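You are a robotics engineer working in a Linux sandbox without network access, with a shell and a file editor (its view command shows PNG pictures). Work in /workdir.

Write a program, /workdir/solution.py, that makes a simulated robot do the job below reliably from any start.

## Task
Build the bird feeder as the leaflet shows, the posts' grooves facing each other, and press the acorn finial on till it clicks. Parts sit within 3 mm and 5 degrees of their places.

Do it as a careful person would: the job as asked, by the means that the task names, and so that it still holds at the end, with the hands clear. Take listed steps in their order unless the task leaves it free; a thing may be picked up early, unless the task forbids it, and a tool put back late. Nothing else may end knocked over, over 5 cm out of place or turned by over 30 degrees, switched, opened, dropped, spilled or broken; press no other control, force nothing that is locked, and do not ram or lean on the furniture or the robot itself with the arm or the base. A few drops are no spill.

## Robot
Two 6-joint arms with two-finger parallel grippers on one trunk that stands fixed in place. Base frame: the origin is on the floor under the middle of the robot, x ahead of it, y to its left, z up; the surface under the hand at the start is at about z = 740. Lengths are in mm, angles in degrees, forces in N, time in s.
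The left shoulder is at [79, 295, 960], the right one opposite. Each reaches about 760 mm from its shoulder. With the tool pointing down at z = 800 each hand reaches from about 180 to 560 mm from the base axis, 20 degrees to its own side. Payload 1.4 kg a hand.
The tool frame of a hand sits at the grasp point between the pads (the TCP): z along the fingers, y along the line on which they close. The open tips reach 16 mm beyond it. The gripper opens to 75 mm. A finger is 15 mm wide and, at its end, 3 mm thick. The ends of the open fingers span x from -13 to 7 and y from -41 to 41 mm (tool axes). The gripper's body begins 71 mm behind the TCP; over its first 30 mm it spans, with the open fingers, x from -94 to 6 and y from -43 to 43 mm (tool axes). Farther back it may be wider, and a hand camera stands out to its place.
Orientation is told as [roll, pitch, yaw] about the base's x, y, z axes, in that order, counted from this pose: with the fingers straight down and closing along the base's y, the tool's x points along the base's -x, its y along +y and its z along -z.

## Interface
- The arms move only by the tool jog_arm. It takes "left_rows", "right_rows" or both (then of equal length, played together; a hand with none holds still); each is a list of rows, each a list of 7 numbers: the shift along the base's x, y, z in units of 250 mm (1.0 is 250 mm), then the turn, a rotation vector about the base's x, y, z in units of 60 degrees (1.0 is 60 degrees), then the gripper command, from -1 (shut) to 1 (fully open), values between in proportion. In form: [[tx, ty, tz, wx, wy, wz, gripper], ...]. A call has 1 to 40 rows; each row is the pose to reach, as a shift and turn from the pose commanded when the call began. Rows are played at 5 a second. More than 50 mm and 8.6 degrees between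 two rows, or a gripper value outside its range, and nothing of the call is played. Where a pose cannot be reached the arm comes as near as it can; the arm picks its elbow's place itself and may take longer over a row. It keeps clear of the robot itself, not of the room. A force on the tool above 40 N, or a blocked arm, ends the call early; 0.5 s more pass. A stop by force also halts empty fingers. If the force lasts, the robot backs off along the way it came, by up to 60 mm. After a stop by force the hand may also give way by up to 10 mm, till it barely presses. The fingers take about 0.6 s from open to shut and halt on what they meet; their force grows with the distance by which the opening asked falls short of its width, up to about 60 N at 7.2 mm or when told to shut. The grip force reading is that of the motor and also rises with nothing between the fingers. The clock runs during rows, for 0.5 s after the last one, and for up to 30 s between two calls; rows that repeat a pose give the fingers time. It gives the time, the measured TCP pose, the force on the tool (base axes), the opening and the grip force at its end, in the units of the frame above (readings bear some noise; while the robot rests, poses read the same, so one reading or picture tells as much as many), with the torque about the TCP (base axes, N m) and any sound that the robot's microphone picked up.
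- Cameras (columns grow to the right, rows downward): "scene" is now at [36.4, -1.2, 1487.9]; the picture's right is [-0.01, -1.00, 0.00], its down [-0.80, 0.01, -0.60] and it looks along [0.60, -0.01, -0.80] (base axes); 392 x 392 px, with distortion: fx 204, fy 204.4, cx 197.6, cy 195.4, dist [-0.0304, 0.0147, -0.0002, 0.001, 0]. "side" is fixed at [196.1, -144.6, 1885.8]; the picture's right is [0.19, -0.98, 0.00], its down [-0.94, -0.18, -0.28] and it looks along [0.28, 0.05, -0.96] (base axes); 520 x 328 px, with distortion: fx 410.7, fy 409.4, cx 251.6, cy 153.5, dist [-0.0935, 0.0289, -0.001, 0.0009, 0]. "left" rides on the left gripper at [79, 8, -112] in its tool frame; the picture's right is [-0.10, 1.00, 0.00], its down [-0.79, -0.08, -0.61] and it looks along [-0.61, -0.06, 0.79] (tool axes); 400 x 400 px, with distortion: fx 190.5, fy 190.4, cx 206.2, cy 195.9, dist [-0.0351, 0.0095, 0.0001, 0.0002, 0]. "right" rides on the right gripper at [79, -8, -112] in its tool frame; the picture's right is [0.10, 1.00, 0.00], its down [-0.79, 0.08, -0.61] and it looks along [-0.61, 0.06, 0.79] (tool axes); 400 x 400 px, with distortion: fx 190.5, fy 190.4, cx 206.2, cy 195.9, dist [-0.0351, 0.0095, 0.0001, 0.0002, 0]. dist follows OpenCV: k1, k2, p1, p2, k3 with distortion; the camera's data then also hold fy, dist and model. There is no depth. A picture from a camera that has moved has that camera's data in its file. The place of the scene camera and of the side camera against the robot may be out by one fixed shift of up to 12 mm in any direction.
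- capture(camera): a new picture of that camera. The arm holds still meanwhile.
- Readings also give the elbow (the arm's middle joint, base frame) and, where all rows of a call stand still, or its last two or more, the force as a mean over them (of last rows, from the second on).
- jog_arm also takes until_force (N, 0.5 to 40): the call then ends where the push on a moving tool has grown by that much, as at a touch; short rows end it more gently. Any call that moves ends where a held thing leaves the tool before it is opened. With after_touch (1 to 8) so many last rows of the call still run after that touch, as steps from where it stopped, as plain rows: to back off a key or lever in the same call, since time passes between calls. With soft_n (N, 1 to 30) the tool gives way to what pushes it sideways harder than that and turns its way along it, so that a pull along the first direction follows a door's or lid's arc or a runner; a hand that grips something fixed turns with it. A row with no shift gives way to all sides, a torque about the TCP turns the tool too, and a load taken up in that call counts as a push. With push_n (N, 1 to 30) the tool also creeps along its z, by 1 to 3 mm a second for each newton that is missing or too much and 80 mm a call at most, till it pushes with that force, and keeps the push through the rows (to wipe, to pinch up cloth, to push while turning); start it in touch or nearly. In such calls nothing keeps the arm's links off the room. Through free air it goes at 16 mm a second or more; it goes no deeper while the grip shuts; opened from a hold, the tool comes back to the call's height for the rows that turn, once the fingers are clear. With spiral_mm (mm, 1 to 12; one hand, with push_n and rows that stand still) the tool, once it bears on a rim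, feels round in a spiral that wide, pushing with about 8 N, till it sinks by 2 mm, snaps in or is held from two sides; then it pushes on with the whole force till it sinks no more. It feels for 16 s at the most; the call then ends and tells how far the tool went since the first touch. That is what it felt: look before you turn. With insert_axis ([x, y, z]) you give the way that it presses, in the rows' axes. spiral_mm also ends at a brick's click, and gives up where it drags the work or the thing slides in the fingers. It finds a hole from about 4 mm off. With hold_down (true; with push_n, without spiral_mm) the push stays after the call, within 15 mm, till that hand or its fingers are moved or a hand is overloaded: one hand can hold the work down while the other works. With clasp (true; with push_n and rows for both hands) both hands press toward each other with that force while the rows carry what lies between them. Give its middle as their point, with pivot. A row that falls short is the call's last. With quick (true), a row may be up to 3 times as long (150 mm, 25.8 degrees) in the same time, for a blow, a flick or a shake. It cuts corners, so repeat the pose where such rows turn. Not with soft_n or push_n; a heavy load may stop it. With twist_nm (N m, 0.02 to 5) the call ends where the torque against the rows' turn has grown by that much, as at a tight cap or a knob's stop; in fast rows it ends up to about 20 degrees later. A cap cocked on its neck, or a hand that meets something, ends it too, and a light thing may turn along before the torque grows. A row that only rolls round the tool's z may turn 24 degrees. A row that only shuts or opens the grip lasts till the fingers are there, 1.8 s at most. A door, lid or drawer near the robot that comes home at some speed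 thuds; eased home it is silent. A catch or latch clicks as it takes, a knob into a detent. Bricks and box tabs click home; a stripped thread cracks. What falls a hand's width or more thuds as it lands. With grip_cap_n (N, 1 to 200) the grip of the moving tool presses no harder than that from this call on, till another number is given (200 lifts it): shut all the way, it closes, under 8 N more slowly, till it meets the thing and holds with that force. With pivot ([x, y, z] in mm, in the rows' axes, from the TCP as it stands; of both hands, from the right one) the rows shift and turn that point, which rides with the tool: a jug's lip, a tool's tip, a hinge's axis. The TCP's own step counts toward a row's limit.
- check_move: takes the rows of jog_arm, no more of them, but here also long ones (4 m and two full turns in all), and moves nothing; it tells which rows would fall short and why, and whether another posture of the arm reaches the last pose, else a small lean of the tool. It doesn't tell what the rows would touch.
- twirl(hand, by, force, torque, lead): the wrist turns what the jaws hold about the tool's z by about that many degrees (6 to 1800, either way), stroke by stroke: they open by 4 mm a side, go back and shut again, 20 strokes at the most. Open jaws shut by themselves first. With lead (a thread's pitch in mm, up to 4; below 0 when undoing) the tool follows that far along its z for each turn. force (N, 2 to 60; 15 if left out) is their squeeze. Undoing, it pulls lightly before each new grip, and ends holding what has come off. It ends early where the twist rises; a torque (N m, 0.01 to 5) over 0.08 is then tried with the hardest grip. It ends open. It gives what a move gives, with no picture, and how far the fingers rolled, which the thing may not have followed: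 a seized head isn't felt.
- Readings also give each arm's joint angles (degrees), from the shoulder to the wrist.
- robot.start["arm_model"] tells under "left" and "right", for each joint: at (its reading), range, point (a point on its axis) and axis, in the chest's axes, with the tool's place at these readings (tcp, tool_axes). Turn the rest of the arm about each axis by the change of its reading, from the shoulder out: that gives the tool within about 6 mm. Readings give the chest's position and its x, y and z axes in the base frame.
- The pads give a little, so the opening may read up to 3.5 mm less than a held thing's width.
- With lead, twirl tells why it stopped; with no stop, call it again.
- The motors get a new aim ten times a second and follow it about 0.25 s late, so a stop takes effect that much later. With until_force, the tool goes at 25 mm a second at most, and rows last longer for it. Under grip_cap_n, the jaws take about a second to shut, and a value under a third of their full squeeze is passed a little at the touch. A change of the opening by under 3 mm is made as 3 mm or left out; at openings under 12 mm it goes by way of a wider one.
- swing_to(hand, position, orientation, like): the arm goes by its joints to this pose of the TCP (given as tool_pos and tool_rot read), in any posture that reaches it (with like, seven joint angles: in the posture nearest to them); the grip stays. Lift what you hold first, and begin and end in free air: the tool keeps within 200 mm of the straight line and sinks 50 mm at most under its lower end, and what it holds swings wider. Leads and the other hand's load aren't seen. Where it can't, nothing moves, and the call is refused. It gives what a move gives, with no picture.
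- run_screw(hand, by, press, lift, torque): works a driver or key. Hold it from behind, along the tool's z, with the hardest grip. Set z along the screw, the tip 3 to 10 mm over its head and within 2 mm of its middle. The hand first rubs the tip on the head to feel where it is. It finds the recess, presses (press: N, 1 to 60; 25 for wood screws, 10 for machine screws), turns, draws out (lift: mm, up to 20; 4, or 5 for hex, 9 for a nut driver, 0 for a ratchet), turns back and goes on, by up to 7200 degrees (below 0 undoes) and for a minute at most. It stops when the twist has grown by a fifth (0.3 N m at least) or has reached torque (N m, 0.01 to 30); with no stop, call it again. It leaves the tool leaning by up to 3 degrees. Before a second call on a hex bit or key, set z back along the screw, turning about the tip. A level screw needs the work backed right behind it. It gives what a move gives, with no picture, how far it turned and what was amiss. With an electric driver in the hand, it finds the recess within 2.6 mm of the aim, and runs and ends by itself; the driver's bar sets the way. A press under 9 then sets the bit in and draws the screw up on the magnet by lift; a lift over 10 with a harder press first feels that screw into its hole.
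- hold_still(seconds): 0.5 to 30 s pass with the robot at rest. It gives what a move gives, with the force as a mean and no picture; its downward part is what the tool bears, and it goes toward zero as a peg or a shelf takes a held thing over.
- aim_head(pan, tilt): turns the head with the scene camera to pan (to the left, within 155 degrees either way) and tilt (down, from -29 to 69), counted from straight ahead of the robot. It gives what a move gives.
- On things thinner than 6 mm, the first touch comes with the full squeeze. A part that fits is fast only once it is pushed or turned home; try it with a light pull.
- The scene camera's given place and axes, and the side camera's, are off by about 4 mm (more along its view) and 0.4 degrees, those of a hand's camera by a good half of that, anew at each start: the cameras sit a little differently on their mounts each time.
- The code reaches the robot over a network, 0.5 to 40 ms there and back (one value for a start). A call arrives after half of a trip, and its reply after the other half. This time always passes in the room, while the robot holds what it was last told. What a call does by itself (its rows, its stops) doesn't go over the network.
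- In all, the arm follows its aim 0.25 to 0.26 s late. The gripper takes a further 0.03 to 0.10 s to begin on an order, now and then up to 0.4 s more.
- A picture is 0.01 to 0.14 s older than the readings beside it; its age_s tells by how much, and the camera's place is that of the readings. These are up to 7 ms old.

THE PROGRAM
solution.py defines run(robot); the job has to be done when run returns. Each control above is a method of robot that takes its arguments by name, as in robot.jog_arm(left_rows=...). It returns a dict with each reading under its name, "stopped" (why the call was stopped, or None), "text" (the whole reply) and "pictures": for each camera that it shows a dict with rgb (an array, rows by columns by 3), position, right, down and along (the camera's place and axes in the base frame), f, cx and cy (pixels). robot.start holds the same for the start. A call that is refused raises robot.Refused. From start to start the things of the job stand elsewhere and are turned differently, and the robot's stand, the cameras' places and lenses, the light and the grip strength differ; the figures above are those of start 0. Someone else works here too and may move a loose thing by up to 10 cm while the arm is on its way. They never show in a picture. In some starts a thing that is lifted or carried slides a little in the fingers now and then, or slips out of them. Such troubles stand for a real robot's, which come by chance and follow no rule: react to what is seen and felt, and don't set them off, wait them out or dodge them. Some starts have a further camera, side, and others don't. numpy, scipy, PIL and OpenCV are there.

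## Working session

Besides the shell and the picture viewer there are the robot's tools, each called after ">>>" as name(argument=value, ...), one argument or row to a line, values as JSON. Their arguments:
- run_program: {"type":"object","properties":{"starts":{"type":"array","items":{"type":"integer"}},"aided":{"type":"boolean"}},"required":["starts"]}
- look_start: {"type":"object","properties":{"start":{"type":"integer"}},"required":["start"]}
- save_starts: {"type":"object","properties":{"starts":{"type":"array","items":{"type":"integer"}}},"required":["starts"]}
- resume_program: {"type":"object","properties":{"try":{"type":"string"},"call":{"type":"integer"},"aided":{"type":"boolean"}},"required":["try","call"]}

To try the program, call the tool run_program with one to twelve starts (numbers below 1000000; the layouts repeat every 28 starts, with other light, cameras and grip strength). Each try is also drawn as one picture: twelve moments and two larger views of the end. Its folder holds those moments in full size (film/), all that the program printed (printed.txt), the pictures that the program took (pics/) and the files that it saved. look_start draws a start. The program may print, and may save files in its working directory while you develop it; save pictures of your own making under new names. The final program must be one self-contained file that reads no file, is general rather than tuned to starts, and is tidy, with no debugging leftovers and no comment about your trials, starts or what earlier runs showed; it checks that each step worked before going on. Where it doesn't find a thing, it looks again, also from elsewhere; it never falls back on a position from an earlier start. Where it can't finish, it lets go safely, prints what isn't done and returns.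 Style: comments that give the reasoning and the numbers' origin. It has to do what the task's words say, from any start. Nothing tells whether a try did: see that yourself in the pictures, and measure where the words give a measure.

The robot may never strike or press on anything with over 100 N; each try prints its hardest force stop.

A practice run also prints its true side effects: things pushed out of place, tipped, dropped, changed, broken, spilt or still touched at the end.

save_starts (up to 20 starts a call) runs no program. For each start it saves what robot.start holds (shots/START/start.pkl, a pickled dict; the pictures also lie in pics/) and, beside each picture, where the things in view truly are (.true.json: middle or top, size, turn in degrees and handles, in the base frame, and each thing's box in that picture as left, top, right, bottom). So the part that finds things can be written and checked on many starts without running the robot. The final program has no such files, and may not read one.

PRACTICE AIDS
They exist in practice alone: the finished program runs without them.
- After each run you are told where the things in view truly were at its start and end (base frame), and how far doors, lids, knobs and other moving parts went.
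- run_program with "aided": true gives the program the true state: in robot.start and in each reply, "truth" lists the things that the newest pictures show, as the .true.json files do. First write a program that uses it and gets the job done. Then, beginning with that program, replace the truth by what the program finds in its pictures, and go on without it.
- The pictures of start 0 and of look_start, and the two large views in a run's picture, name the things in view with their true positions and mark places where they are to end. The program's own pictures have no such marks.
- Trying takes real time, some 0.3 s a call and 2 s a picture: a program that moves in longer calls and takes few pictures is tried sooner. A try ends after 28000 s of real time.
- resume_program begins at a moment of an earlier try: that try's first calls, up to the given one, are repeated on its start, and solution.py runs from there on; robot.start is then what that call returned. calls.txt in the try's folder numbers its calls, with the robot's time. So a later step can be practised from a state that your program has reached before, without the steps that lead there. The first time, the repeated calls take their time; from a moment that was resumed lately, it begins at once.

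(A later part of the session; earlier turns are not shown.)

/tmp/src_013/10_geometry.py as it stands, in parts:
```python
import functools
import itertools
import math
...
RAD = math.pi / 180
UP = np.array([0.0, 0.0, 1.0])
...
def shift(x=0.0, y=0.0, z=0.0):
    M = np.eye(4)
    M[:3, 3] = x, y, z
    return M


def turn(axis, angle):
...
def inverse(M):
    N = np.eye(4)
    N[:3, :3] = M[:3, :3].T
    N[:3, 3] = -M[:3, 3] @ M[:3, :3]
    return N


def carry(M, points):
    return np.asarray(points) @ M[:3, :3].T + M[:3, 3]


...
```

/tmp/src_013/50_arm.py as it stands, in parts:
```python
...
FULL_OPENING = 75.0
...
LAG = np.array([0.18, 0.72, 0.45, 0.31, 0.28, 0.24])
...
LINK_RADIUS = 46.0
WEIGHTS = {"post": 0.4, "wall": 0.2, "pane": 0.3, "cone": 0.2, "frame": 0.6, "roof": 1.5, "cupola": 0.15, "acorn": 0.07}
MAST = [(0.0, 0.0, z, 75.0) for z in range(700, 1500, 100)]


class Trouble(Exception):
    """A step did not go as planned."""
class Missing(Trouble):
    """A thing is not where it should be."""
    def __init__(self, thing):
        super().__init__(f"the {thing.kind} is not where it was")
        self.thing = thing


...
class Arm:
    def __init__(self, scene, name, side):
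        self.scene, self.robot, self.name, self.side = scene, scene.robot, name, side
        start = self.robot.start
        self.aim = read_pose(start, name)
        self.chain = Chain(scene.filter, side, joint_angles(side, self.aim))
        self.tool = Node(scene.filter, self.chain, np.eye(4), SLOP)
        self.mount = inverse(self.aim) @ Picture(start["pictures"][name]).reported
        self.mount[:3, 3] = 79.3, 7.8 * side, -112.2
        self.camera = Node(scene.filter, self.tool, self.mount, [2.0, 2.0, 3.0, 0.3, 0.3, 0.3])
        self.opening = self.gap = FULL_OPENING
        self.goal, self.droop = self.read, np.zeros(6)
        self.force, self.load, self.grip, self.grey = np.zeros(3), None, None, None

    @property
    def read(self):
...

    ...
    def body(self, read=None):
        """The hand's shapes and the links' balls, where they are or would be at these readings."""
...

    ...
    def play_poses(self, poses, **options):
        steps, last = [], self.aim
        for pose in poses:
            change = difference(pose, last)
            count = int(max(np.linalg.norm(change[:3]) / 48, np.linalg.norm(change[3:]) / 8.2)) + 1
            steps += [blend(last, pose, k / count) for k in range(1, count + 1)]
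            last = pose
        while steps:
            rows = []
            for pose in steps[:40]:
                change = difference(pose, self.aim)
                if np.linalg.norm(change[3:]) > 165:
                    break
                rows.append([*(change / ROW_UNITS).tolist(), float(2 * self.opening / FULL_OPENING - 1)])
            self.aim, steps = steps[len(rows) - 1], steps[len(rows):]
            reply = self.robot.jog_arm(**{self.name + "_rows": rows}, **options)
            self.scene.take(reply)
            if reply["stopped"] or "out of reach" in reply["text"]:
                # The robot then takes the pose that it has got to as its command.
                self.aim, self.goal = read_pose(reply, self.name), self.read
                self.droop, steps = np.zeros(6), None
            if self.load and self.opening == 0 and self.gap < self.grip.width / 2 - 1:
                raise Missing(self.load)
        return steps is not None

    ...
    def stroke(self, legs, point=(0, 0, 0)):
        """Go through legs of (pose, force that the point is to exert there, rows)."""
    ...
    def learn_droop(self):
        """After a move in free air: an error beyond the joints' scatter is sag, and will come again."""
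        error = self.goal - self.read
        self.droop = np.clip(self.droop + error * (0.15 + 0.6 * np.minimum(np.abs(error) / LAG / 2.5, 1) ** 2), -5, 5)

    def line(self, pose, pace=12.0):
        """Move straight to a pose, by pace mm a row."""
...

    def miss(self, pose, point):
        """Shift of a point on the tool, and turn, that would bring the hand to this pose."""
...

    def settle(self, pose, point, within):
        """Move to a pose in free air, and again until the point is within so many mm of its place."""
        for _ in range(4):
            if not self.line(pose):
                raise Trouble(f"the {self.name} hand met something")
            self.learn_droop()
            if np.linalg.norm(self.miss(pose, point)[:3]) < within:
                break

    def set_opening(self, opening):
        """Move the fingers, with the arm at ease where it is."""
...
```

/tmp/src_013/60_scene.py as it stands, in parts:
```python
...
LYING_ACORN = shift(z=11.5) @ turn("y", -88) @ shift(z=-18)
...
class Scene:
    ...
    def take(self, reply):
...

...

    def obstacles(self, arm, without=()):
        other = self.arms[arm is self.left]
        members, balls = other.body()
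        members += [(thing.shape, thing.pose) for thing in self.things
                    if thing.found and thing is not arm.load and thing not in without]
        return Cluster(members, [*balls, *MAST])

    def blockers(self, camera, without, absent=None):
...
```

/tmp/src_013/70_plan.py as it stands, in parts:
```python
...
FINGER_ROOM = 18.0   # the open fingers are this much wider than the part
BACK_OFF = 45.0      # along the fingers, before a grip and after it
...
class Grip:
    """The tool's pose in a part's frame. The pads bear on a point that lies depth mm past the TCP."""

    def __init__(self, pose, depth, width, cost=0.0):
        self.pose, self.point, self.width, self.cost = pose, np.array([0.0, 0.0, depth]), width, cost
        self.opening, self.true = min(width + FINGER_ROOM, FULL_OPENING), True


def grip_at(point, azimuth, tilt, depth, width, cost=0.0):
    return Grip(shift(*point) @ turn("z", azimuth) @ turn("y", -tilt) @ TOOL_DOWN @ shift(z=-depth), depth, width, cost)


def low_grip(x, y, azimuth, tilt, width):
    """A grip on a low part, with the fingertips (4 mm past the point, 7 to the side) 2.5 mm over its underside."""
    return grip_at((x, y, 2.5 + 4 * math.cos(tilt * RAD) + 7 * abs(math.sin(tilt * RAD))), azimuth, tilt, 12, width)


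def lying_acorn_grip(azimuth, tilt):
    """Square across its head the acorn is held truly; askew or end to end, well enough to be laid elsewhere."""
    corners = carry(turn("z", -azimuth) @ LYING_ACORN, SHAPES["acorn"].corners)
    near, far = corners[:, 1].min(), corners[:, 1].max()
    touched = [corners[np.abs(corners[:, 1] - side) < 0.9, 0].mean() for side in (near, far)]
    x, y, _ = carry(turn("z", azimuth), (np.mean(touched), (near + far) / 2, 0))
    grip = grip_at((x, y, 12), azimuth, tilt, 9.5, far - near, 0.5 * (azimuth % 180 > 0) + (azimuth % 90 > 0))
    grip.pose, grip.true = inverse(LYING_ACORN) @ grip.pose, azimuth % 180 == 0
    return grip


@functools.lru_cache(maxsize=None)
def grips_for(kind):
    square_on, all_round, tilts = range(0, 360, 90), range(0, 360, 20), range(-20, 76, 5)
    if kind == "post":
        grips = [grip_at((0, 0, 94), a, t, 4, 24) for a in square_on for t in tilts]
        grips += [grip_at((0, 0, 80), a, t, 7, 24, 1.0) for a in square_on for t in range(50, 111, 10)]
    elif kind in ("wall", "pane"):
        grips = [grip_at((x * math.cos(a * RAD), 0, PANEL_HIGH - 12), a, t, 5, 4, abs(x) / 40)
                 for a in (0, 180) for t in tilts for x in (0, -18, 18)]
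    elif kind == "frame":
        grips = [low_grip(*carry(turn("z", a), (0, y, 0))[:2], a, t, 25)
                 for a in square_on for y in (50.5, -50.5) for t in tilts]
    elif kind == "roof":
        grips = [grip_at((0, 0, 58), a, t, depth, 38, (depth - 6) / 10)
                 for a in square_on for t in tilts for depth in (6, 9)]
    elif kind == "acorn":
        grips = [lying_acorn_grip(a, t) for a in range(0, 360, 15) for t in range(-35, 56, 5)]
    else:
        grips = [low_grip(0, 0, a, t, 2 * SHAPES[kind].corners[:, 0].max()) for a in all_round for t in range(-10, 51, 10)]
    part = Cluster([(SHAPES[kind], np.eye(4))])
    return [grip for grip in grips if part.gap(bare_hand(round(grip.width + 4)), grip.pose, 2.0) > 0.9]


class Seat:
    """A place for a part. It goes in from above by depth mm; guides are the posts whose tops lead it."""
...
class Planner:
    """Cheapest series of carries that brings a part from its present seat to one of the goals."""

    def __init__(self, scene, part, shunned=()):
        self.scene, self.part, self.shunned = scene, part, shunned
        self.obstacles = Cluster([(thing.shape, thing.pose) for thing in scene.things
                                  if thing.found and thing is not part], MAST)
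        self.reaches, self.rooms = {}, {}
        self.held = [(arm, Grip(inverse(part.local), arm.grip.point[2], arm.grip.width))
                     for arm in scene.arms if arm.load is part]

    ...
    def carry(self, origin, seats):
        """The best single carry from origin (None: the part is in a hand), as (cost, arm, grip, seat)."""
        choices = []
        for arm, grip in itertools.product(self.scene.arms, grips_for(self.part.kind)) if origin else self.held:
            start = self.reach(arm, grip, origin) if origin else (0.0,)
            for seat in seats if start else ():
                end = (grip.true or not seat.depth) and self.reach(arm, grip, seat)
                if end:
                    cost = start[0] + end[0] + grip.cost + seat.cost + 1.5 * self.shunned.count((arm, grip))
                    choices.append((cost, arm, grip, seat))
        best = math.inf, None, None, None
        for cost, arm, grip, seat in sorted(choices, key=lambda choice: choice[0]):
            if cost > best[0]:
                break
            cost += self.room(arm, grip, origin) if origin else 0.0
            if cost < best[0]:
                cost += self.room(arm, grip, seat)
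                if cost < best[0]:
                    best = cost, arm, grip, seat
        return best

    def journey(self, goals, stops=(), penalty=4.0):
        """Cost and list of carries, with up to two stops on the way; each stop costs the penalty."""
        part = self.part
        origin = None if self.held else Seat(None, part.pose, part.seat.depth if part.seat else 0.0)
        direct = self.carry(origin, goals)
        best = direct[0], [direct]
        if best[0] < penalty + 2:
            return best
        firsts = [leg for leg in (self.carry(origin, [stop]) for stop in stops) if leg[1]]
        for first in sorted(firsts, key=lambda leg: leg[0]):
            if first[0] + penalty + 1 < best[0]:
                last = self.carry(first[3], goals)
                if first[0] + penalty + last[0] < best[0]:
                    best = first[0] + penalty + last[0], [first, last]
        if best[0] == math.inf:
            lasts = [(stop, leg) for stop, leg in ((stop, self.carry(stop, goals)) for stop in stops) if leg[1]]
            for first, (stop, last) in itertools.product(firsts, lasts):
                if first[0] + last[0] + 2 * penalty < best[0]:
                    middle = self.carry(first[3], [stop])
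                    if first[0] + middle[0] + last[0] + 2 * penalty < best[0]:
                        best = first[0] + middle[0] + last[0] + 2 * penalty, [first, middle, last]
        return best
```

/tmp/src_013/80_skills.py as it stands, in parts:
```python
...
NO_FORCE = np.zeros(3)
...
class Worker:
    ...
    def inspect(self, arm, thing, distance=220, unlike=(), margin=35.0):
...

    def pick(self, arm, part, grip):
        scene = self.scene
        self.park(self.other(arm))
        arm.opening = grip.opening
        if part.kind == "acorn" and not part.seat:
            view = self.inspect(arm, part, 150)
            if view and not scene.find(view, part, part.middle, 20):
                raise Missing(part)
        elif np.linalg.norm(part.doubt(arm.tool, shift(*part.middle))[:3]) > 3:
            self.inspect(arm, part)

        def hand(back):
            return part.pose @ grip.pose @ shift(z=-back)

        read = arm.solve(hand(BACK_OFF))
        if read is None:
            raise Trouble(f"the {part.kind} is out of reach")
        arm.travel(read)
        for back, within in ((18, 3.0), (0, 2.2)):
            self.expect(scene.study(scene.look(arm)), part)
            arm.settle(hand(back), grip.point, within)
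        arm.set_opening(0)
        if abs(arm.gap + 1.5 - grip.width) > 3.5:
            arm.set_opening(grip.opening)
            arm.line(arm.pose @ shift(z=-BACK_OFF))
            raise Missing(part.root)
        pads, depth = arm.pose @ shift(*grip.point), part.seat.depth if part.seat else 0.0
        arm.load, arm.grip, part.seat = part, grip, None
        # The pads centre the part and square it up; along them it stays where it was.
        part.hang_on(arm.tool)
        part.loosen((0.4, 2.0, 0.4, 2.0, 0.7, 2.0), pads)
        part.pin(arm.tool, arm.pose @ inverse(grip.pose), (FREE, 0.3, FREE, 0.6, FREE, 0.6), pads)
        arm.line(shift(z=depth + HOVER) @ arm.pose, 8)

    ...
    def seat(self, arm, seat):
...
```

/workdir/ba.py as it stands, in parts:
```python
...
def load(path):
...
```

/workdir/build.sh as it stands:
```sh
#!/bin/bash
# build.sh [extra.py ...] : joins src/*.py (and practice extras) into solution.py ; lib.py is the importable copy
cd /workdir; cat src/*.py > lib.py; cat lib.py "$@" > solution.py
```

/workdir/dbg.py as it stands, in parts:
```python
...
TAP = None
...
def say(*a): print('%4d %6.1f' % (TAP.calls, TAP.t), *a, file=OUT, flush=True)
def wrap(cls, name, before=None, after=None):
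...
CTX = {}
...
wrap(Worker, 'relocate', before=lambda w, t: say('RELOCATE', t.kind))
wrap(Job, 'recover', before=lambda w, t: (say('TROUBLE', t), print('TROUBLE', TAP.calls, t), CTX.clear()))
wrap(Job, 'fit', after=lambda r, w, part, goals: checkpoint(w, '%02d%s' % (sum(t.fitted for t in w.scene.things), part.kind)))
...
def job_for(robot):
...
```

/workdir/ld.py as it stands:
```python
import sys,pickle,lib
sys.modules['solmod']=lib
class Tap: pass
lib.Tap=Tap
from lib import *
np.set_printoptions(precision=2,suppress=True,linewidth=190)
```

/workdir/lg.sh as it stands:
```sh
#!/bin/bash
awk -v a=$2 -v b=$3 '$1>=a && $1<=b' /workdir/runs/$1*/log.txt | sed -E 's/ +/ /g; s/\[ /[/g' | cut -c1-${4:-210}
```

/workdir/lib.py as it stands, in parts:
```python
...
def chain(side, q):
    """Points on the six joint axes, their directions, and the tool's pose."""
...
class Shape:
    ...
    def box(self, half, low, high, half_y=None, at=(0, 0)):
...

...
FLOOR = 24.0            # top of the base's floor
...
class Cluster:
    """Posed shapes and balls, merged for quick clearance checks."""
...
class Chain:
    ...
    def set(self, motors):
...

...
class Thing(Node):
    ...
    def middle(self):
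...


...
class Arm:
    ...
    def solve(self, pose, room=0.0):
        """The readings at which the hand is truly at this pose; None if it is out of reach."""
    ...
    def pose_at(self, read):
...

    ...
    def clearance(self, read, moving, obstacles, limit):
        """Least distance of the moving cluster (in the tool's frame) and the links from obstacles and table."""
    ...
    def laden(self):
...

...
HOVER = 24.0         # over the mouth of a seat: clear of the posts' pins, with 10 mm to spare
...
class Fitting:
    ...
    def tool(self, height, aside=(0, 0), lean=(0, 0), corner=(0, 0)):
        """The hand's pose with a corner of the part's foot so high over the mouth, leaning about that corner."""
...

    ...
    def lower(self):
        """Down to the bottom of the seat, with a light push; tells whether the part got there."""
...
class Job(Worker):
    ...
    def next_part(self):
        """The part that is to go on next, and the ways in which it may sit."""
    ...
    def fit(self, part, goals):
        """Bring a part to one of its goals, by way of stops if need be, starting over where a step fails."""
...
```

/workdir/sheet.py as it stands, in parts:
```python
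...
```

```bash
cd /workdir && python3 - <<'E'
p='src/50_arm.py'; s=open(p).read()
s=s.replace('''MAST = [(0.0, 0.0, z, 75.0) for z in range(700, 1500, 100)]
''','''# The robot's own body, as check_move outlines it: the head's mast and the beam that bears the arms.
MAST = [(0.0, 0.0, z, 75.0) for z in range(700, 1500, 100)]
BEAM = Shape("dark").box(84, 700, 862, 445, (84, 0))
''')
open(p,'w').write(s)
p='src/60_scene.py'; s=open(p).read()
s=s.replace('''    def obstacles(self, arm, without=()):
        other = self.arms[arm is self.left]
        members, balls = other.body()
        members += [(thing.shape, thing.pose) for thing in self.things
                    if thing.found and thing is not arm.load and thing not in without]
        return Cluster(members, [*balls, *MAST])
''','''    def obstacles(self, arm=None, without=()):
        """All that this arm has to keep clear of; without an arm, all but the arms."""
        members, balls = self.arms[arm is self.left].body() if arm else ([], [])
        members += [(thing.shape, thing.pose) for thing in self.things
                    if thing.found and thing not in without and not (arm and thing is arm.load)]
        return Cluster([*members, (BEAM, np.eye(4))], [*balls, *MAST])
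''')
open(p,'w').write(s)
p='src/70_plan.py'; s=open(p).read()
s=s.replace('''        self.obstacles = Cluster([(thing.shape, thing.pose) for thing in scene.things
                                  if thing.found and thing is not part], MAST)
''','''        self.obstacles = scene.obstacles(without=[part])
''')
open(p,'w').write(s)
E
./build.sh; timeout 570 python3 t_plan.py | cut -c1-230
```

```text
0 8s co 1 r19 | po 7 l39+r19 | po 2 l39 | po 6 l34+r19 | po 1 l34 | wa 9 l29+r50 | wa 2 l29 | pa 1 r29 | pa 1 l29 | fr 1 r19 | ro 2 r45 | cu 1 r29 | ac 9 r70+l73
1 3s co 1 l19 | po 6 l19+r14 | po 1 l19 | po 1 l19 | po 1 l14 | wa 3 l39 | wa 1 l25 | pa 2 r34 | pa 1 l25 | fr 1 r9 | ro 2 r39 | cu 2 r39 | ac 3 l42
2 3s co 1 r9 | po 2 l4 | po 1 l14 | po 1 l14 | po 1 l9 | wa 6 l4+r25 | wa 1 l4 | pa 2 l14 | pa 1 l14 | fr 1 r4 | ro 1 r19 | cu 1 r19 | ac 4 l47
3 6s co 1 r19 | po 6 l19+r29 | po 7 l25+l34 | po 6 l29+r19 | po 1 l29 | wa inf - | wa 2 l34 | pa 2 r39 | pa 2 l34 | fr 1 r19 | ro 1 r29 | cu 1 r29 | ac 3 r83
4 11s co 1 r29 | po 6 l25+r19 | po 1 l29 | po 4 l59 | po 2 l39 | wa 3 l45 | wa 1 l25 | pa 2 r29 | pa 1 l25 | fr 1 r14 | ro 3 r50 | cu 2 r39 | ac inf -
5 2s co 1 r9 | po 6 l34+r14 | po 6 l34+r0 | po 1 l29 | po 1 l29 | wa 5 l50 | wa 1 l19 | pa 1 l25 | pa 1 l25 | fr 1 r14 | ro 1 r25 | cu 2 r39 | ac 3 r73
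6 3s co 1 r9 | po 6 l34+r9 | po 1 l29 | po 6 l29+r9 | po 1 l25 | wa 2 l29 | wa 1 l19 | pa 1 l25 | pa 1 l19 | fr 1 r9 | ro 1 r19 | cu 1 r19 | ac 3 r53
7 3s co 1 r9 | po 6 l19+r19 | po 1 l25 | po 1 l25 | po 1 l19 | wa 5 l45 | wa 1 l25 | pa 2 r29 | pa 1 l25 | fr 1 r9 | ro 1 r25 | cu 1 r29 | ac 3 l73
8 4s co 1 r19 | po 6 l25+r29 | po 1 l34 | po 6 l29+r14 | po 1 l29 | wa 7 l34+r29 | wa 2 l34 | pa 4 l54 | pa 2 l34 | fr 1 r19 | ro 4 r65 | cu 1 r29 | ac 5 r92
9 10s co 1 r29 | po 6 l19+r14 | po 1 l25 | po 3 l45 | po 2 l34 | wa 2 l34 | wa 1 l19 | pa 2 r29 | pa 1 l25 | fr 1 r9 | ro 1 r19 | cu 2 r39 | ac 8 r88+r63
10 2s co 1 r19 | po 1 l14 | po 1 l14 | po 2 l0 | po 1 l19 | wa 2 l9 | wa 1 l4 | pa 1 l19 | pa 1 l14 | fr 1 r9 | ro 1 r19 | cu 1 r29 | ac 4 r78
11 10s co 1 r19 | po 6 l19+l14 | po 1 l19 | po 3 l25 | po 1 l19 | wa 2 l25 | wa 1 l14 | pa 1 l19 | pa 1 l19 | fr 1 r19 | ro 2 r34 | cu 1 r39 | ac 7 r88+r63
12 3s co 1 r9 | po 6 l29+r14 | po 1 l29 | po 6 l29+l14 | po 1 l29 | wa 3 l45 | wa 1 l25 | pa 1 l29 | pa 1 l25 | fr 1 r14 | ro 1 r25 | cu 1 r39 | ac 2 r73
13 4s co 1 r19 | po 2 l14 | po 1 l14 | po 1 l4 | po 1 l14 | wa 2 l29 | wa 1 l14 | pa 1 l25 | pa 1 l19 | fr 1 r14 | ro 2 r29 | cu 6 r9+l19 | ac 3 l73
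14 9s co 2 r39 | po 6 l19+r25 | po 6 l19+l29 | po 2 l19 | po 1 l19 | wa 8 l29+r45 | wa 3 l34 | pa 2 r29 | pa 1 l29 | fr 1 r14 | ro 2 r29 | cu 2 l49 | ac 8 r88+r63
15 14s co 1 r39 | po 8 l25+l54 | po 10 l4+l45 | po 1 l34 | po 2 l39 | wa inf - | wa inf - | pa 4 l54 | pa 2 l39 | fr 2 r39 | ro 2 r45 | cu 2 l49 | ac 7 r88+r63
16 3s co 1 l39 | po 7 l29+r34 | po 1 l29 | po 6 l29+l25 | po 1 l29 | wa 3 l45 | wa 1 l29 | pa 2 l39 | pa 1 l25 | fr 1 r25 | ro 2 r34 | cu 1 l39 | ac 3 r83
17 10s co 1 r29 | po 6 l19+r25 | po 2 l29 | po 1 l19 | po 1 l19 | wa 5 l54 | wa 1 l29 | pa 2 r29 | pa 1 l25 | fr 1 r19 | ro 1 r29 | cu 2 r50 | ac 7 r88+r67
18 4s co 1 r9 | po 6 l29+r19 | po 6 l29+r0 | po 1 l25 | po 1 l25 | wa 7 l29+r29 | wa 2 l29 | pa 2 l34 | pa 1 l25 | fr 1 r14 | ro 1 r25 | cu 1 r29 | ac 2 r63
19 10s co 1 l19 | po 6 l19+r14 | po 1 l25 | po 6 l19+r9 | po 1 l29 | wa 3 l45 | wa 1 l19 | pa 1 l29 | pa 1 l19 | fr 1 r9 | ro 1 r19 | cu 1 r29 | ac 8 r88+r47
20 13s co 1 r9 | po 6 l19+r19 | po 1 l25 | po 2 l29 | po 1 l19 | wa 9 l25+l50 | wa 2 l25 | pa 1 l29 | pa 4 r34 | fr 1 r19 | ro 2 r34 | cu 1 r29 | ac 8 r108+r57
21 4s co 1 r9 | po 6 l19+r19 | po 4 r65 | po 2 l25 | po 1 l19 | wa 8 l29+r34 | wa 3 l34 | pa 1 r29 | pa 1 l29 | fr 1 r14 | ro 1 r25 | cu 1 l39 | ac 2 r63
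22 6s co 1 r19 | po 7 l34+r34 | po 3 r54 | po 6 l29+r25 | po 1 l29 | wa inf - | wa 5 l54 | pa 3 l45 | pa 7 l14+r39 | fr 1 r25 | ro 2 r39 | cu 2 r39 | ac 2 r63
23 3s co 1 r19 | po 6 l19+r14 | po 3 l9 | po 1 l19 | po 1 l19 | wa 2 l34 | wa 1 l14 | pa 1 l25 | pa 1 l19 | fr 1 r9 | ro 1 r19 | cu 2 l19 | ac 3 r42
24 4s co 1 r29 | po 3 r34 | po 6 l19+r4 | po 1 l29 | po 1 l25 | wa 7 l34+r19 | wa 4 l45 | pa 3 l45 | pa 2 l34 | fr 1 r14 | ro 1 r34 | cu 2 r19 | ac 2 r57
25 3s co 1 l19 | po 7 l0+l29 | po 1 l25 | po 2 l9 | po 1 l19 | wa 4 l50 | wa 1 l25 | pa 1 l29 | pa 1 l19 | fr 1 r29 | ro 3 r45 | cu 1 l29 | ac 3 l73
26 13s co 1 r19 | po 3 l34 | po 3 l34 | po 1 l19 | po 1 l14 | wa 8 l25+l34 | wa 2 l25 | pa 1 r25 | pa 2 r29 | fr 1 r4 | ro 1 r25 | cu 1 l29 | ac 8 r102+r63
27 12s co 1 r9 | po 11 r75+r19 | po 8 l45+r0 | po 4 l45 | po 2 l50 | wa 5 l54 | wa 2 l34 | pa 2 r39 | pa 3 r45 | fr 1 r14 | ro 2 r29 | cu 2 r39 | ac inf -
```

```bash
cd /workdir && python3 - <<'E'
import pickle,glob
seen=set()
for f in sorted(glob.glob('runs/01*/calls.pkl')):
    for n,k,r in pickle.load(open(f,'rb')):
        for key in r:
            if key not in seen: seen.add(key); print(key,end=', ')
        for l in r['text'].split('\n'):
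            if any(w in l.lower() for w in ('sound','thud','click','heard')) and l not in seen: seen.add(l); print('\n>>',f,l)
C=pickle.load(open('runs/013_start12/calls.pkl','rb')); print(); print(C[299][2]['text'][:900])
E
```

```text
stopped, text, t, left_tool_pos, left_tool_rot, left_ft_force, left_torque, left_finger_gap, left_grip_force, left_joint angles, left_elbow, right_tool_pos, right_tool_rot, right_ft_force, right_torque, right_finger_gap, right_grip_force, right_joint angles, right_elbow, left joints allow a turn about the tool's z of, chest position, chest axes, head pan, tilt, taken, right joints allow a turn about the tool's z of, left_mean force, right_mean force, the left tool went since the first touch, left hand out of reach, approached as far as the arm can, stopped in row 4 (right hand), right hand out of reach, approached as far as the arm can, left hand would fall short, every row is in reach, right hand would fall short, 
t: 598.5
left_tool_pos: [198.6, 508.9, 991.8]
left_tool_rot: [0.2, -0.3, 55.0]
left_ft_force: [0.5, 0.0, 0.9]
left_torque: [0.04, -0.01, 0.01]
left_finger_gap: 22.0
left_grip_force: 0.0
left_joint angles: [-56.1, 4.6, 0.0, 97.0, 78.0, 90.1, -1.1]
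left_elbow: [83.0, 334.1, 1222.8]
right_tool_pos: [371.2, -434.5, 851.3]
right_tool_rot: [1.3, -14.3, -7.1]
right_ft_force: [0.4, -0.2, -0.5]
right_torque: [-0.03, -0.03, 0.02]
right_finger_gap: 0.0
right_grip_force: 27.1
right_joint angles: [-23.9, 17.7, 0.0, 113.5, 35.4, 84.6, -16.4]
right_elbow: [151.9, -341.0, 1211.1]
right joints allow a turn about the tool's z of: [140.0, -100.0]
chest position: [-0.1, -0.1, 960.0]
chest axes: [[1.0, 0.0, 0.0], [0.0, 1.0, 0.0], [0.0, 0.0, 1.0]]
head pan, tilt: [-4.5, 61.4]
stopped in row 4 (right hand): the held thing left the tool; the commanded pose is now the measured one
```

```bash
cd /workdir && ./lg.sh 013_start5 280 291 200; cat show.py
```

```text
 280 549.7 pic 79 panel:340/0.96/0 roof:1465/0.86/5 rel [-0.7 1. 0. ] [0. -0. 0.] F [0. 0.1 -0.5] gap 55.7
 280 549.7 confirm roof True 1465/0.86/0.99/5 rel [-0.7 1. 0. ] [0. -0. 0.] F [0. 0.1 -0.5] gap 55.7 doubt [0.22, 0.18, 0.21, 0.14, 0.14, 0.11]
 280 549.7 SEATED rel [-0.7 1. 0. ] [0. -0. 0.] F [0. 0.1 -0.5] gap 55.7
 280 549.7 CHECKPOINT 11roof
 280 549.7 PICK cupola right tilt 40 [611.6 -46.9 749. ]
 281 555.8 travel r [595.4 -81.6 794.2] q [16.2 61. 60.1 31.7 26.5 35.8] err [0.2 -0.3 0.8 -0.6 0.1 -0.3] droop [0.1 -0.2 0.2 -0.7 -0.2 -0.3]
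 282 555.8 pic 80 base:391/0.82/0 panel:174/0.93/1 cupol:245/0.91/1 post:285/0.73/5 
 282 555.8 confirm cupola True 245/0.91/0.87/1 
 282 555.8 confirm cupola True 245/0.91/0.87/1 
 283 557.4 line r miss [-1.8 -0.1 -1.1] 
 284 557.4 pic 81 base:175/0.85/2 panel:191/0.97/1 cupol:267/0.89/2 post:159/0.67/0 
 284 557.4 confirm cupola True 267/0.89/0.86/2 
 284 557.4 confirm cupola True 267/0.89/0.86/2 
 285 558.7 line r miss [1. 0.4 -1.6] 
 286 560.2 grip 0 gap 0.0 
 287 561.7 grip 74.0 gap 73.7 
 288 563.2 line r miss [-2.1 -0.6 0.6] 
 288 563.2 TROUBLE the cupola is not where it was
 288 563.2 RELOCATE cupola
 289 565.0 line r miss [-2. -0.5 0.2] 
 290 570.4 travel r [203.9 -522.4 989.3] q [-56. 5.2 96.7 77.4 -0.2 1. ] err [-0.1 0. 0.1 0.5 0.2 0.1] droop [0.1 -0.1 -0.1 -0.4 0. -0.1]
 291 570.4 pic 82 base:262/0.84/0 panel:213/0.97/1 post :166/0.98/0 
 291 570.4 find cupola True 0.84 [630.7 -21.5 749. ] -0
 291 570.4 PICK cupola left tilt 40 [630.7 -21.5 749. ]
"""show.py RUN n n n ... [-s scale] [-b x0,y0,x1,y1] [-r]: sheet of the program's pictures with the fitted edges"""
import sys,pickle,glob,cv2,numpy as np
from sheet import sheet
a=sys.argv[1:]; run=glob.glob('runs/%s*'%a.pop(0))[0]; s=1.5; box=(60,20,340,260); raw=False; cols=None
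def opt(f):
    if f in a: i=a.index(f); v=a[i+1]; del a[i:i+2]; return v
s=float(opt('-s') or s); b=opt('-b'); box=tuple(map(int,b.split(','))) if b else box; cols=opt('-c')
if '-r' in a: a.remove('-r'); raw=True
S=pickle.load(open(run+'/shots.pkl','rb')); ims=[]
ns=[n for x in a for n in (range(int(x.split('-')[0]),int(x.split('-')[1])+1) if '-' in x else [int(x)])]
for n in ns:
    if n>=len(S): break
    call,(cam,p),pts=S[n]
    im=cv2.resize(np.ascontiguousarray(p['rgb'][...,::-1]),None,fx=s,fy=s,interpolation=cv2.INTER_CUBIC)
    for P,seen in ([] if raw else pts):
        for q in ((P+.5)*s-.5).round().astype(int): cv2.circle(im,tuple(q),0 if s<2.5 else 1,(0,255,255) if seen else (255,0,255),-1)
    bx=box if cam!='scene' or b else (60,70,340,310)
    im=im[int(bx[1]*s):int(bx[3]*s),int(bx[0]*s):int(bx[2]*s)]
    if cam!='scene': im=np.ascontiguousarray(im[::-1,::-1])
    cv2.putText(im,'%d %s c%d'%(n,cam[0],call),(3,14),0,0.5,(0,255,0),1); ims.append(im)
sheet(ims,int(cols or max(1,min(len(ims),1700//ims[0].shape[1]))))
```

```bash
cd /workdir && python3 - <<'E'
def sub(p,*pairs):
    s=open(p).read()
    for a,b in zip(pairs[::2],pairs[1::2]):
        assert s.count(a)==1,(p,a,s.count(a)); s=s.replace(a,b)
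    open(p,'w').write(s)
open('ed.py','w').write('''def sub(p,*pairs):
    s=open(p).read()
    for a,b in zip(pairs[::2],pairs[1::2]):
        assert s.count(a)==1,(p,a,s.count(a)); s=s.replace(a,b)
    open(p,'w').write(s)
''')
sub('src/50_arm.py',
'''WEIGHTS = {"post": 0.4, "wall": 0.2, "pane": 0.3, "cone": 0.2, "frame": 0.6, "roof": 1.5, "cupola": 0.15, "acorn": 0.07}''',
'''# In newtons, from the arm's sag under each.
WEIGHTS = {"post": 0.42, "wall": 0.33, "pane": 0.54, "cone": 0.25, "frame": 0.7, "roof": 2.2, "cupola": 0.2, "acorn": 0.07}''',
'''        self.droop = np.clip(self.droop + error * (0.15 + 0.6 * np.minimum(np.abs(error) / LAG / 2.5, 1) ** 2), -5, 5)''',
'''        self.droop = np.clip(0.8 * self.droop + error - np.clip(error, -LAG - 0.3, LAG + 0.3), -5, 5)''',
'''        """Move to a pose in free air, and again until the point is within so many mm of its place."""''',
'''        """Move to a pose in free air, and again until the point is within so many mm (or mm by axis) of its place."""''',
'''            if np.linalg.norm(self.miss(pose, point)[:3]) < within:''',
'''            if np.linalg.norm(self.miss(pose, point)[:3] / within) < 1:''',
'''            self.scene.take(reply)
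''','''            self.scene.take(reply)
            self.clicks += "click" in reply["text"].lower()
''',
'''        self.force, self.load, self.grip, self.grey = np.zeros(3), None, None, None
''','''        self.force, self.load, self.grip, self.grey = np.zeros(3), None, None, None
        self.clicks = 0
''')
sub('src/70_plan.py',
'''    def __init__(self, pose, depth, width, cost=0.0):
        self.pose, self.point, self.width, self.cost = pose, np.array([0.0, 0.0, depth]), width, cost
        self.opening, self.true = min(width + FINGER_ROOM, FULL_OPENING), True
''','''    def __init__(self, pose, depth, width, cost=0.0):
        self.pose, self.point, self.width, self.cost = pose, np.array([0.0, 0.0, depth]), width, cost
        self.opening = min(width + FINGER_ROOM, FULL_OPENING)
        self.true = True    # the part lies so truly between the pads that it can be led into a seat
        self.low = False    # the fingertips all but touch what the part stands on

    def as_held(self, part):
        grip = copy.copy(self)
        grip.pose = inverse(part.local)
        return grip
''',
'''def low_grip(x, y, azimuth, tilt, width):
    """A grip on a low part, with the fingertips (4 mm past the point, 7 to the side) 2.5 mm over its underside."""
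    return grip_at((x, y, 2.5 + 4 * math.cos(tilt * RAD) + 7 * abs(math.sin(tilt * RAD))), azimuth, tilt, 12, width)
''','''def low_grip(aside, floor, azimuth, tilt, width):
    """A grip with the fingertips (4 mm past the point, 7 to the side) 2.5 mm over a floor.

    A leaning finger bears with the corner of its tip only, so that corner is brought to the part's middle.
    """
    cosine, sine = math.cos(tilt * RAD), abs(math.sin(tilt * RAD))
    point = carry(turn("z", azimuth), (5 * sine ** 2, aside, floor + 2.5 + 4 * cosine + 7 * sine))
    grip = grip_at(point, azimuth, tilt, 12, width)
    grip.low = True
    return grip
''',
'''        grips = [low_grip(*carry(turn("z", a), (0, y, 0))[:2], a, t, 25)
                 for a in square_on for y in (50.5, -50.5) for t in tilts]
''','''        grips = [low_grip(y, 0, a, t, 25) for a in square_on for y in (50.5, -50.5) for t in tilts]
    elif kind == "base":
        grips = [low_grip(y, FLOOR, a, t, 8) for a in square_on for y in (86, -86) for t in tilts]
''',
'''        grips = [lying_acorn_grip(a, t) for a in range(0, 360, 15) for t in range(-35, 56, 5)]
''','''        grips = [lying_acorn_grip(a, t) for a in range(0, 360, 15) for t in range(-35, 56, 5)] if lying else [
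            grip_at((0, 0, 21), a, t, 6, 24) for a in range(0, 360, 15) for t in range(-10, 61, 5)]
''',
'def grips_for(kind):','def grips_for(kind, lying):',
'''    grip.pose, grip.true = inverse(LYING_ACORN) @ grip.pose, azimuth % 180 == 0''',
'''    grip.pose, grip.true, grip.low = inverse(LYING_ACORN) @ grip.pose, azimuth % 180 == 0, True''',
'''    def __init__(self, scene, part, shunned=()):
        self.scene, self.part, self.shunned = scene, part, shunned
        self.obstacles = scene.obstacles(without=[part])
        self.reaches, self.rooms = {}, {}
        self.held = [(arm, Grip(inverse(part.local), arm.grip.point[2], arm.grip.width))
                     for arm in scene.arms if arm.load is part]
''','''    def __init__(self, scene, part, shunned=(), to_come=()):
        self.scene, self.part, self.shunned = scene, part, shunned
        self.obstacles = scene.obstacles(without=[part], extra=to_come)
        self.reaches, self.rooms = {}, {}
        self.held = [(arm, arm.grip.as_held(part)) for arm in scene.arms if arm.load is part]
        self.origin = None if self.held else Seat(None, part.pose, part.seat.depth if part.seat else 0.0)
''',
'''        for arm, grip in itertools.product(self.scene.arms, grips_for(self.part.kind)) if origin else self.held:''',
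'''        lying = bool(origin and origin.pose[2, 2] < 0.7)
        for arm, grip in itertools.product(self.scene.arms, grips_for(self.part.kind, lying)) if origin else self.held:''',
'''        part = self.part
        origin = None if self.held else Seat(None, part.pose, part.seat.depth if part.seat else 0.0)
        direct''','''        origin = self.origin
        direct''')
sub('src/10_geometry.py','import functools\n','import copy\nimport functools\n')
sub('src/60_scene.py','''    def obstacles(self, arm=None, without=()):''','''    def obstacles(self, arm=None, without=(), extra=()):''',
'''[*members, (BEAM, np.eye(4))]''','''[*members, *extra, (BEAM, np.eye(4))]''')
sub('src/80_skills.py',
'''    def pick(self, arm, part, grip):
        scene = self.scene
''','''    def grasp(self, arm, part, grip):
        """Close the fingers on a part, with two looks on the way."""
        scene = self.scene
''',
'''            return part.pose @ grip.pose @ shift(z=-back)
''','''            return shift(z=-1.5 * grip.low) @ part.pose @ grip.pose @ shift(z=-back)
''',
'''((18, 3.0), (0, 2.2)):''','''((18, 3.0), (0, (2.2, 2.2, 1.6 if grip.low else 2.2))):''',
'''            raise Missing(part.root)
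        pads,''','''            raise Missing(part.root)

    def pick(self, arm, part, grip):
        self.grasp(arm, part, grip)
        pads,''')
s=open('src/80_skills.py').read()
s+='''
    def press(self, part):
        """Take the standing part anew, as steeply as an arm can, and push it down till it clicks."""
        planner = Planner(self.scene, part, self.shunned)
        _, arm, grip, _ = planner.carry(planner.origin, [planner.origin])
        if arm is None:
            raise Trouble(f"no hand can press the {part.kind}")
        self.grasp(arm, part, grip)
        clicks, pose = arm.clicks, arm.pose
        # Such catches take 25 N at most, and the joints' friction eats a few more.
        for force in (12, 20, 27, 33):
            arm.stroke([(pose, -force * UP, 6), (pose, -force * UP, 3)], grip.point)
            arm.stroke([(pose, NO_FORCE, 3)], grip.point)
            if arm.clicks > clicks:
                break
        arm.set_opening(grip.opening)
        arm.line(arm.pose @ shift(z=-BACK_OFF))
'''
open('src/80_skills.py','w').write(s)
E
cat > p_acorn.py <<'E'
def practice(robot):
    job=job_for(robot); sc=job.scene
    for a in sc.arms: a.clicks=0; a.droop*=0
    wrap(Arm,'stroke',after=lambda r,arm,legs,*a: say('    st',arm.pose[:3,3],arm.read,'F',arm.force,'cmd-read',arm.command-arm.read))
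    job.fit(*job.next_part())
    job.press(sc.acorn)
    job.inspect(sc.right,sc.acorn,150)
E
./build.sh dbg.py p_acorn.py; python3 -c "import solution"
```

```text
(no output)
```

>>> resume_program(
  try="013_start7",
  call=287,
)

```text
start 7: the program ran to its end; ended at 601 s after 14 calls; force stops 0; side effects: feeder finial is still touched; picture: runs/015_start7/film.png
truly, at the start (base frame, mm): feeder base middle [455.0, -34.0, 758.0], turned 90.0 degrees; seed cone middle [276.0, -154.0, 758.0], turned -120.0 degrees; grooved post middle [504.0, 402.0, 813.0], turned -72.0 degrees; grooved post middle [523.0, 345.0, 813.0], turned -72.0 degrees; grooved post middle [542.0, 288.0, 813.0], turned -72.0 degrees; grooved post middle [560.0, 231.0, 813.0], turned -72.0 degrees; port wall middle [349.0, 340.0, 797.0], turned 0.0 degrees; window pane middle [349.0, 220.0, 797.0], turned 0.0 degrees; port wall middle [349.0, 280.0, 797.0], turned 0.0 degrees; window pane middle [350.0, 160.0, 797.0], turned 0.0 degrees; top frame middle [307.0, -393.0, 746.0], turned 65.0 degrees; feeder roof middle [523.0, -449.0, 787.0], turned -107.0 degrees; round cupola roof middle [516.0, -296.0, 749.0], turned -120.0 degrees; acorn finial middle [292.0, 61.0, 752.0], turned -137.0 degrees; panel rack middle [349.0, 250.0, 754.0], turned -90.0 degrees; post rack middle [532.0, 316.0, 753.0], turned -72.0 degrees
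truly, at the end (base frame, mm): feeder base middle [455.0, -34.0, 758.0], turned 90.0 degrees; seed cone middle [454.0, -34.0, 782.0], turned -102.0 degrees; grooved post middle [405.0, 17.0, 811.0], turned -90.0 degrees; grooved post middle [505.0, 16.0, 811.0], turned -179.0 degrees; grooved post middle [504.0, -84.0, 811.0], turned 90.0 degrees; grooved post middle [404.0, -84.0, 811.0], turned 0.0 degrees; port wall middle [505.0, -33.0, 813.0], turned -90.0 degrees; window pane middle [456.0, 16.0, 813.0], turned 0.0 degrees; port wall middle [405.0, -33.0, 813.0], turned -90.0 degrees; window pane middle [455.0, -84.0, 813.0], turned -1.0 degrees; top frame middle [455.0, -33.0, 870.0], turned 180.0 degrees; feeder roof middle [454.0, -33.0, 915.0], turned -90.0 degrees; round cupola roof middle [454.0, -33.0, 943.0], turned -81.0 degrees; acorn finial middle [291.0, 62.0, 776.0], turned -160.0 degrees; panel rack middle [349.0, 250.0, 754.0], turned -90.0 degrees; post rack middle [532.0, 316.0, 753.0], turned -72.0 degrees
resumed /workdir/runs/013_start7/ck_12cupola.key 1.0
TROUBLE 289 the acorn is out of reach
TROUBLE 301 no free path for the left arm
TROUBLE 301 no free path for the left arm
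 File "solution.py", line 1817, in seat
    arm.travel(read)
    ~~~~~~~~~~^^^^^^
  File "solution.py", line 2003, in g
    r = f(*a, **k)
  File "solution.py", line 1121, in travel
    for corner in self.route(goal):
                  ~~~~~~~~~~^^^^^^
  File "solution.py", line 1048, in route
    raise Trouble(f"no free path for the {self.name} arm")
solmod.Trouble: no free path for the left arm

calls 301 pics 4 sim 601 real 52 cpu 22
```

```bash
cd /workdir && python3 - <<'E'
from ed import sub
sub('dbg.py',"""print('TROUBLE', TAP.calls, t), CTX.clear()))""","""print('TROUBLE', TAP.calls, t), CTX.clear(), pickle.dump((TAP.calls, w), open('tr_%d.pkl' % TAP.calls, 'wb'))))""")
E
./build.sh dbg.py p_acorn.py; ./lg.sh 015 287 301 220 | grep -v confirm
```

```text
 287 0.0 PICK acorn right tilt 81 [273.4 60.5 751.9]
 288 573.3 travel r [256.6 60.4 867.5] q [59.2 32.5 87.7 50.1 -10.9 -38.4] err [0.3 -0.2 -0.7 0.6 -0.5 0. ] droop [0. 0. 0. 0. 0. 0.]
 289 573.3 pic 0 base:547/0.86/1 panel:505/0.94/3 roof:354/0.79/4 post:239/0.81/1 
 289 573.3 find acorn True 1.18 [280.1 66.8 751.5] -136
 289 573.3 TROUBLE the acorn is out of reach
 289 573.3 PICK acorn left tilt 73 [280.1 66.8 751.5]
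 290 580.4 travel r [188.2 -510.3 987.4] q [-56.4 5.3 97.4 77.7 0.1 1.2] err [0.2 -0. -0.6 0.2 -0.1 -0. ] droop [0. 0. 0. 0. 0. 0.]
 292 587.5 travel l [294.5 111.9 860.7] q [-29.3 14.8 115.9 49.9 -31.3 -88.4] err [-0.2 -0.2 -0.4 0.2 -0. -0.2] droop [0. 0. 0. 0. 0. 0.]
 293 587.5 pic 1 base:668/0.76/4 post:321/0.93/2 roof:316/0.97/2 
 293 587.5 find acorn True 1.34 [280. 65.9 751.5] -136
 295 595.3 travel l [293.3 79.6 802.9] q [-27.9 31.5 111.1 41.8 -15.4 73.4] err [-0.1 -0.2 0. -0.1 0. 0.3] droop [0. 0. 0. 0. 0. 0.]
 296 595.3 pic 2 base:581/0.91/9 post:365/0.55/2 
 297 597.0 st [284.5 77.7 776.5] [-29.1 35. 113.2 36.5 -15.6 74.4] F [-0.7 1. 0. ] cmd-read [-0.2 0.9 0. -0.1 -0.6 0.1]
 297 597.0 line l miss [1.5 -1. 0.5] 
 298 597.0 pic 3 base:500/0.93/0 acorn:168/0.87/4 post:504/0.84/3 
 299 598.3 st [281.9 73.6 759.2] [-29.8 37.5 114.2 32.9 -15.7 75.6] F [-0.1 0.3 1.3] cmd-read [-0.3 0.7 0.3 -0.4 -0.5 0.1]
 299 598.3 line l miss [1.3 -0.9 0.5] 
 300 599.8 grip 0 gap 21.6 
 301 601.4 st [281.9 73.5 783.7] [-29.8 33.7 113.4 37.5 -15.7 75.6] F [0.5 -0.1 -1.4] cmd-read [0. -0.7 -0.4 0.2 -0. 0. ]
 301 601.4 line l miss [0.1 0. -0.4] 
 301 601.4 SEAT acorn [440.8 -25.7 952. ]
 301 601.4 TROUBLE no free path for the left arm
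 301 601.4 SEAT acorn [440.8 -25.7 952. ]
 301 601.4 TROUBLE no free path for the left arm
 301 601.4 SEAT acorn [440.8 -25.7 952. ]
```

>>> resume_program(
  try="013_start7",
  call=287,
)

```text
start 7: the program ran to its end; ended at 602 s after 15 calls; force stops 0; side effects: feeder finial is still touched; picture: runs/016_start7/film.png
truly, at the start (base frame, mm): feeder base middle [455.0, -34.0, 758.0], turned 90.0 degrees; seed cone middle [276.0, -154.0, 758.0], turned -120.0 degrees; grooved post middle [504.0, 402.0, 813.0], turned -72.0 degrees; grooved post middle [523.0, 345.0, 813.0], turned -72.0 degrees; grooved post middle [542.0, 288.0, 813.0], turned -72.0 degrees; grooved post middle [560.0, 231.0, 813.0], turned -72.0 degrees; port wall middle [349.0, 340.0, 797.0], turned 0.0 degrees; window pane middle [349.0, 220.0, 797.0], turned 0.0 degrees; port wall middle [349.0, 280.0, 797.0], turned 0.0 degrees; window pane middle [350.0, 160.0, 797.0], turned 0.0 degrees; top frame middle [307.0, -393.0, 746.0], turned 65.0 degrees; feeder roof middle [523.0, -449.0, 787.0], turned -107.0 degrees; round cupola roof middle [516.0, -296.0, 749.0], turned -120.0 degrees; acorn finial middle [292.0, 61.0, 752.0], turned -137.0 degrees; panel rack middle [349.0, 250.0, 754.0], turned -90.0 degrees; post rack middle [532.0, 316.0, 753.0], turned -72.0 degrees
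truly, at the end (base frame, mm): feeder base middle [455.0, -34.0, 758.0], turned 90.0 degrees; grooved post middle [405.0, 17.0, 811.0], turned -90.0 degrees; grooved post middle [505.0, 16.0, 811.0], turned -179.0 degrees; grooved post middle [504.0, -84.0, 811.0], turned 90.0 degrees; grooved post middle [404.0, -84.0, 811.0], turned 0.0 degrees; port wall middle [405.0, -33.0, 813.0], turned -90.0 degrees; window pane middle [455.0, -84.0, 813.0], turned -1.0 degrees; feeder roof middle [454.0, -33.0, 915.0], turned -90.0 degrees; round cupola roof middle [454.0, -33.0, 943.0], turned -81.0 degrees; acorn finial middle [293.0, 60.0, 776.0], turned -103.0 degrees; panel rack middle [349.0, 250.0, 754.0], turned -90.0 degrees; post rack middle [532.0, 316.0, 753.0], turned -72.0 degrees
resumed /workdir/runs/013_start7/ck_12cupola.key 1.0
TROUBLE 289 the acorn is out of reach
TROUBLE 302 no free path for the left arm
TROUBLE 302 no free path for the left arm
 File "solution.py", line 1817, in seat
    arm.travel(read)
    ~~~~~~~~~~^^^^^^
  File "solution.py", line 2003, in g
    r = f(*a, **k)
  File "solution.py", line 1121, in travel
    for corner in self.route(goal):
                  ~~~~~~~~~~^^^^^^
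  File "solution.py", line 1048, in route
    raise Trouble(f"no free path for the {self.name} arm")
solmod.Trouble: no free path for the left arm

calls 302 pics 4 sim 602 real 52 cpu 21
```

```bash
cd /workdir && cat > t_x.py <<'E'
from ld import *
import glob
c,job=pickle.load(open(glob.glob('runs/016_start7/tr_302.pkl')[0],'rb')); sc=job.scene; arm=sc.left
part,goals=job.next_part(); P=Planner(sc,part); cost,a,g,seat=P.carry(None,goals); print(cost)
goal=arm.solve(Fitting(arm,seat).tool(HOVER)); print(arm.read,goal,arm.chain.bias[12:])
mv,ob=arm.laden(),sc.obstacles(arm)
for s in np.linspace(0,1,11):
    q=arm.read+(goal-arm.read)*s; print(q,arm.pose_at(q)[:3,3],'%.1f'%arm.clearance(q,mv,ob,40))
for up in (10,20,40,90,150):
    for q0 in (arm.read,goal):
        q=arm.solve(shift(z=up)@arm.pose_at(q0),1); print(up,q,q is not None and arm.clearance(q,mv,ob,40))
E
python3 t_x.py
```

```text
1.7409785282769359
[-29.68  33.92 112.74  37.64 -16.    75.31] [-37.51   8.35 117.63 -18.93  -8.36  -0.5 ] [-13.57   1.48  -0.77]
[-29.68  33.92 112.74  37.64 -16.    75.31] [284.98  70.26 784.  ] 12.4
[-30.46  31.37 113.23  31.99 -15.23  67.73] [301.74  59.75 793.4 ] 0.3
[-31.24  28.81 113.72  26.33 -14.47  60.15] [318.93  49.16 805.18] -17.1
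[-32.03  26.25 114.21  20.67 -13.71  52.57] [336.37  38.52 819.63] -9.1
[-32.81  23.69 114.7   15.02 -12.94  44.99] [353.82  27.93 837.01] -11.7
[-33.59  21.14 115.19   9.36 -12.18  37.4 ] [370.94  17.52 857.58] -9.5
[-34.38  18.58 115.67   3.7  -11.41  29.82] [387.33   7.51 881.56] -8.5
[-35.16  16.02 116.16  -1.96 -10.65  22.24] [402.49  -1.8  909.05] -13.3
[-35.94  13.47 116.65  -7.61  -9.89  14.66] [415.91 -10.09 940.08] -6.2
[-36.72  10.91 117.14 -13.27  -9.12   7.08] [427.03 -16.94 974.53] -3.5
[-37.51   8.35 117.63 -18.93  -8.36  -0.5 ] [ 435.3   -21.92 1012.12] 24.0
10 [-29.68  32.45 112.28  39.58 -16.    75.31] 6.009057843450705
10 [-37.51   7.55 116.12 -16.61  -8.36  -0.5 ] 34.05823473121188
20 [-29.68  31.04 111.74  41.54 -16.    75.31] 6.7212658504056435
20 [-37.51   6.83 114.53 -14.3   -8.36  -0.5 ] 40
40 [-29.68  28.4  110.4   45.54 -16.    75.31] 8.242069474849359
40 [-37.51   5.67 111.11  -9.72  -8.36  -0.5 ] 40
90 [-29.68  22.98 105.54  55.85 -16.    75.31] 9.833504891010989
90 [-37.51   4.28 101.16   1.63  -8.36  -0.5 ] 40
150 [-29.68  18.86  96.88  68.64 -16.    75.31] 40
150 [-37.51   5.47  86.14  15.45  -8.36  -0.5 ] 40
```

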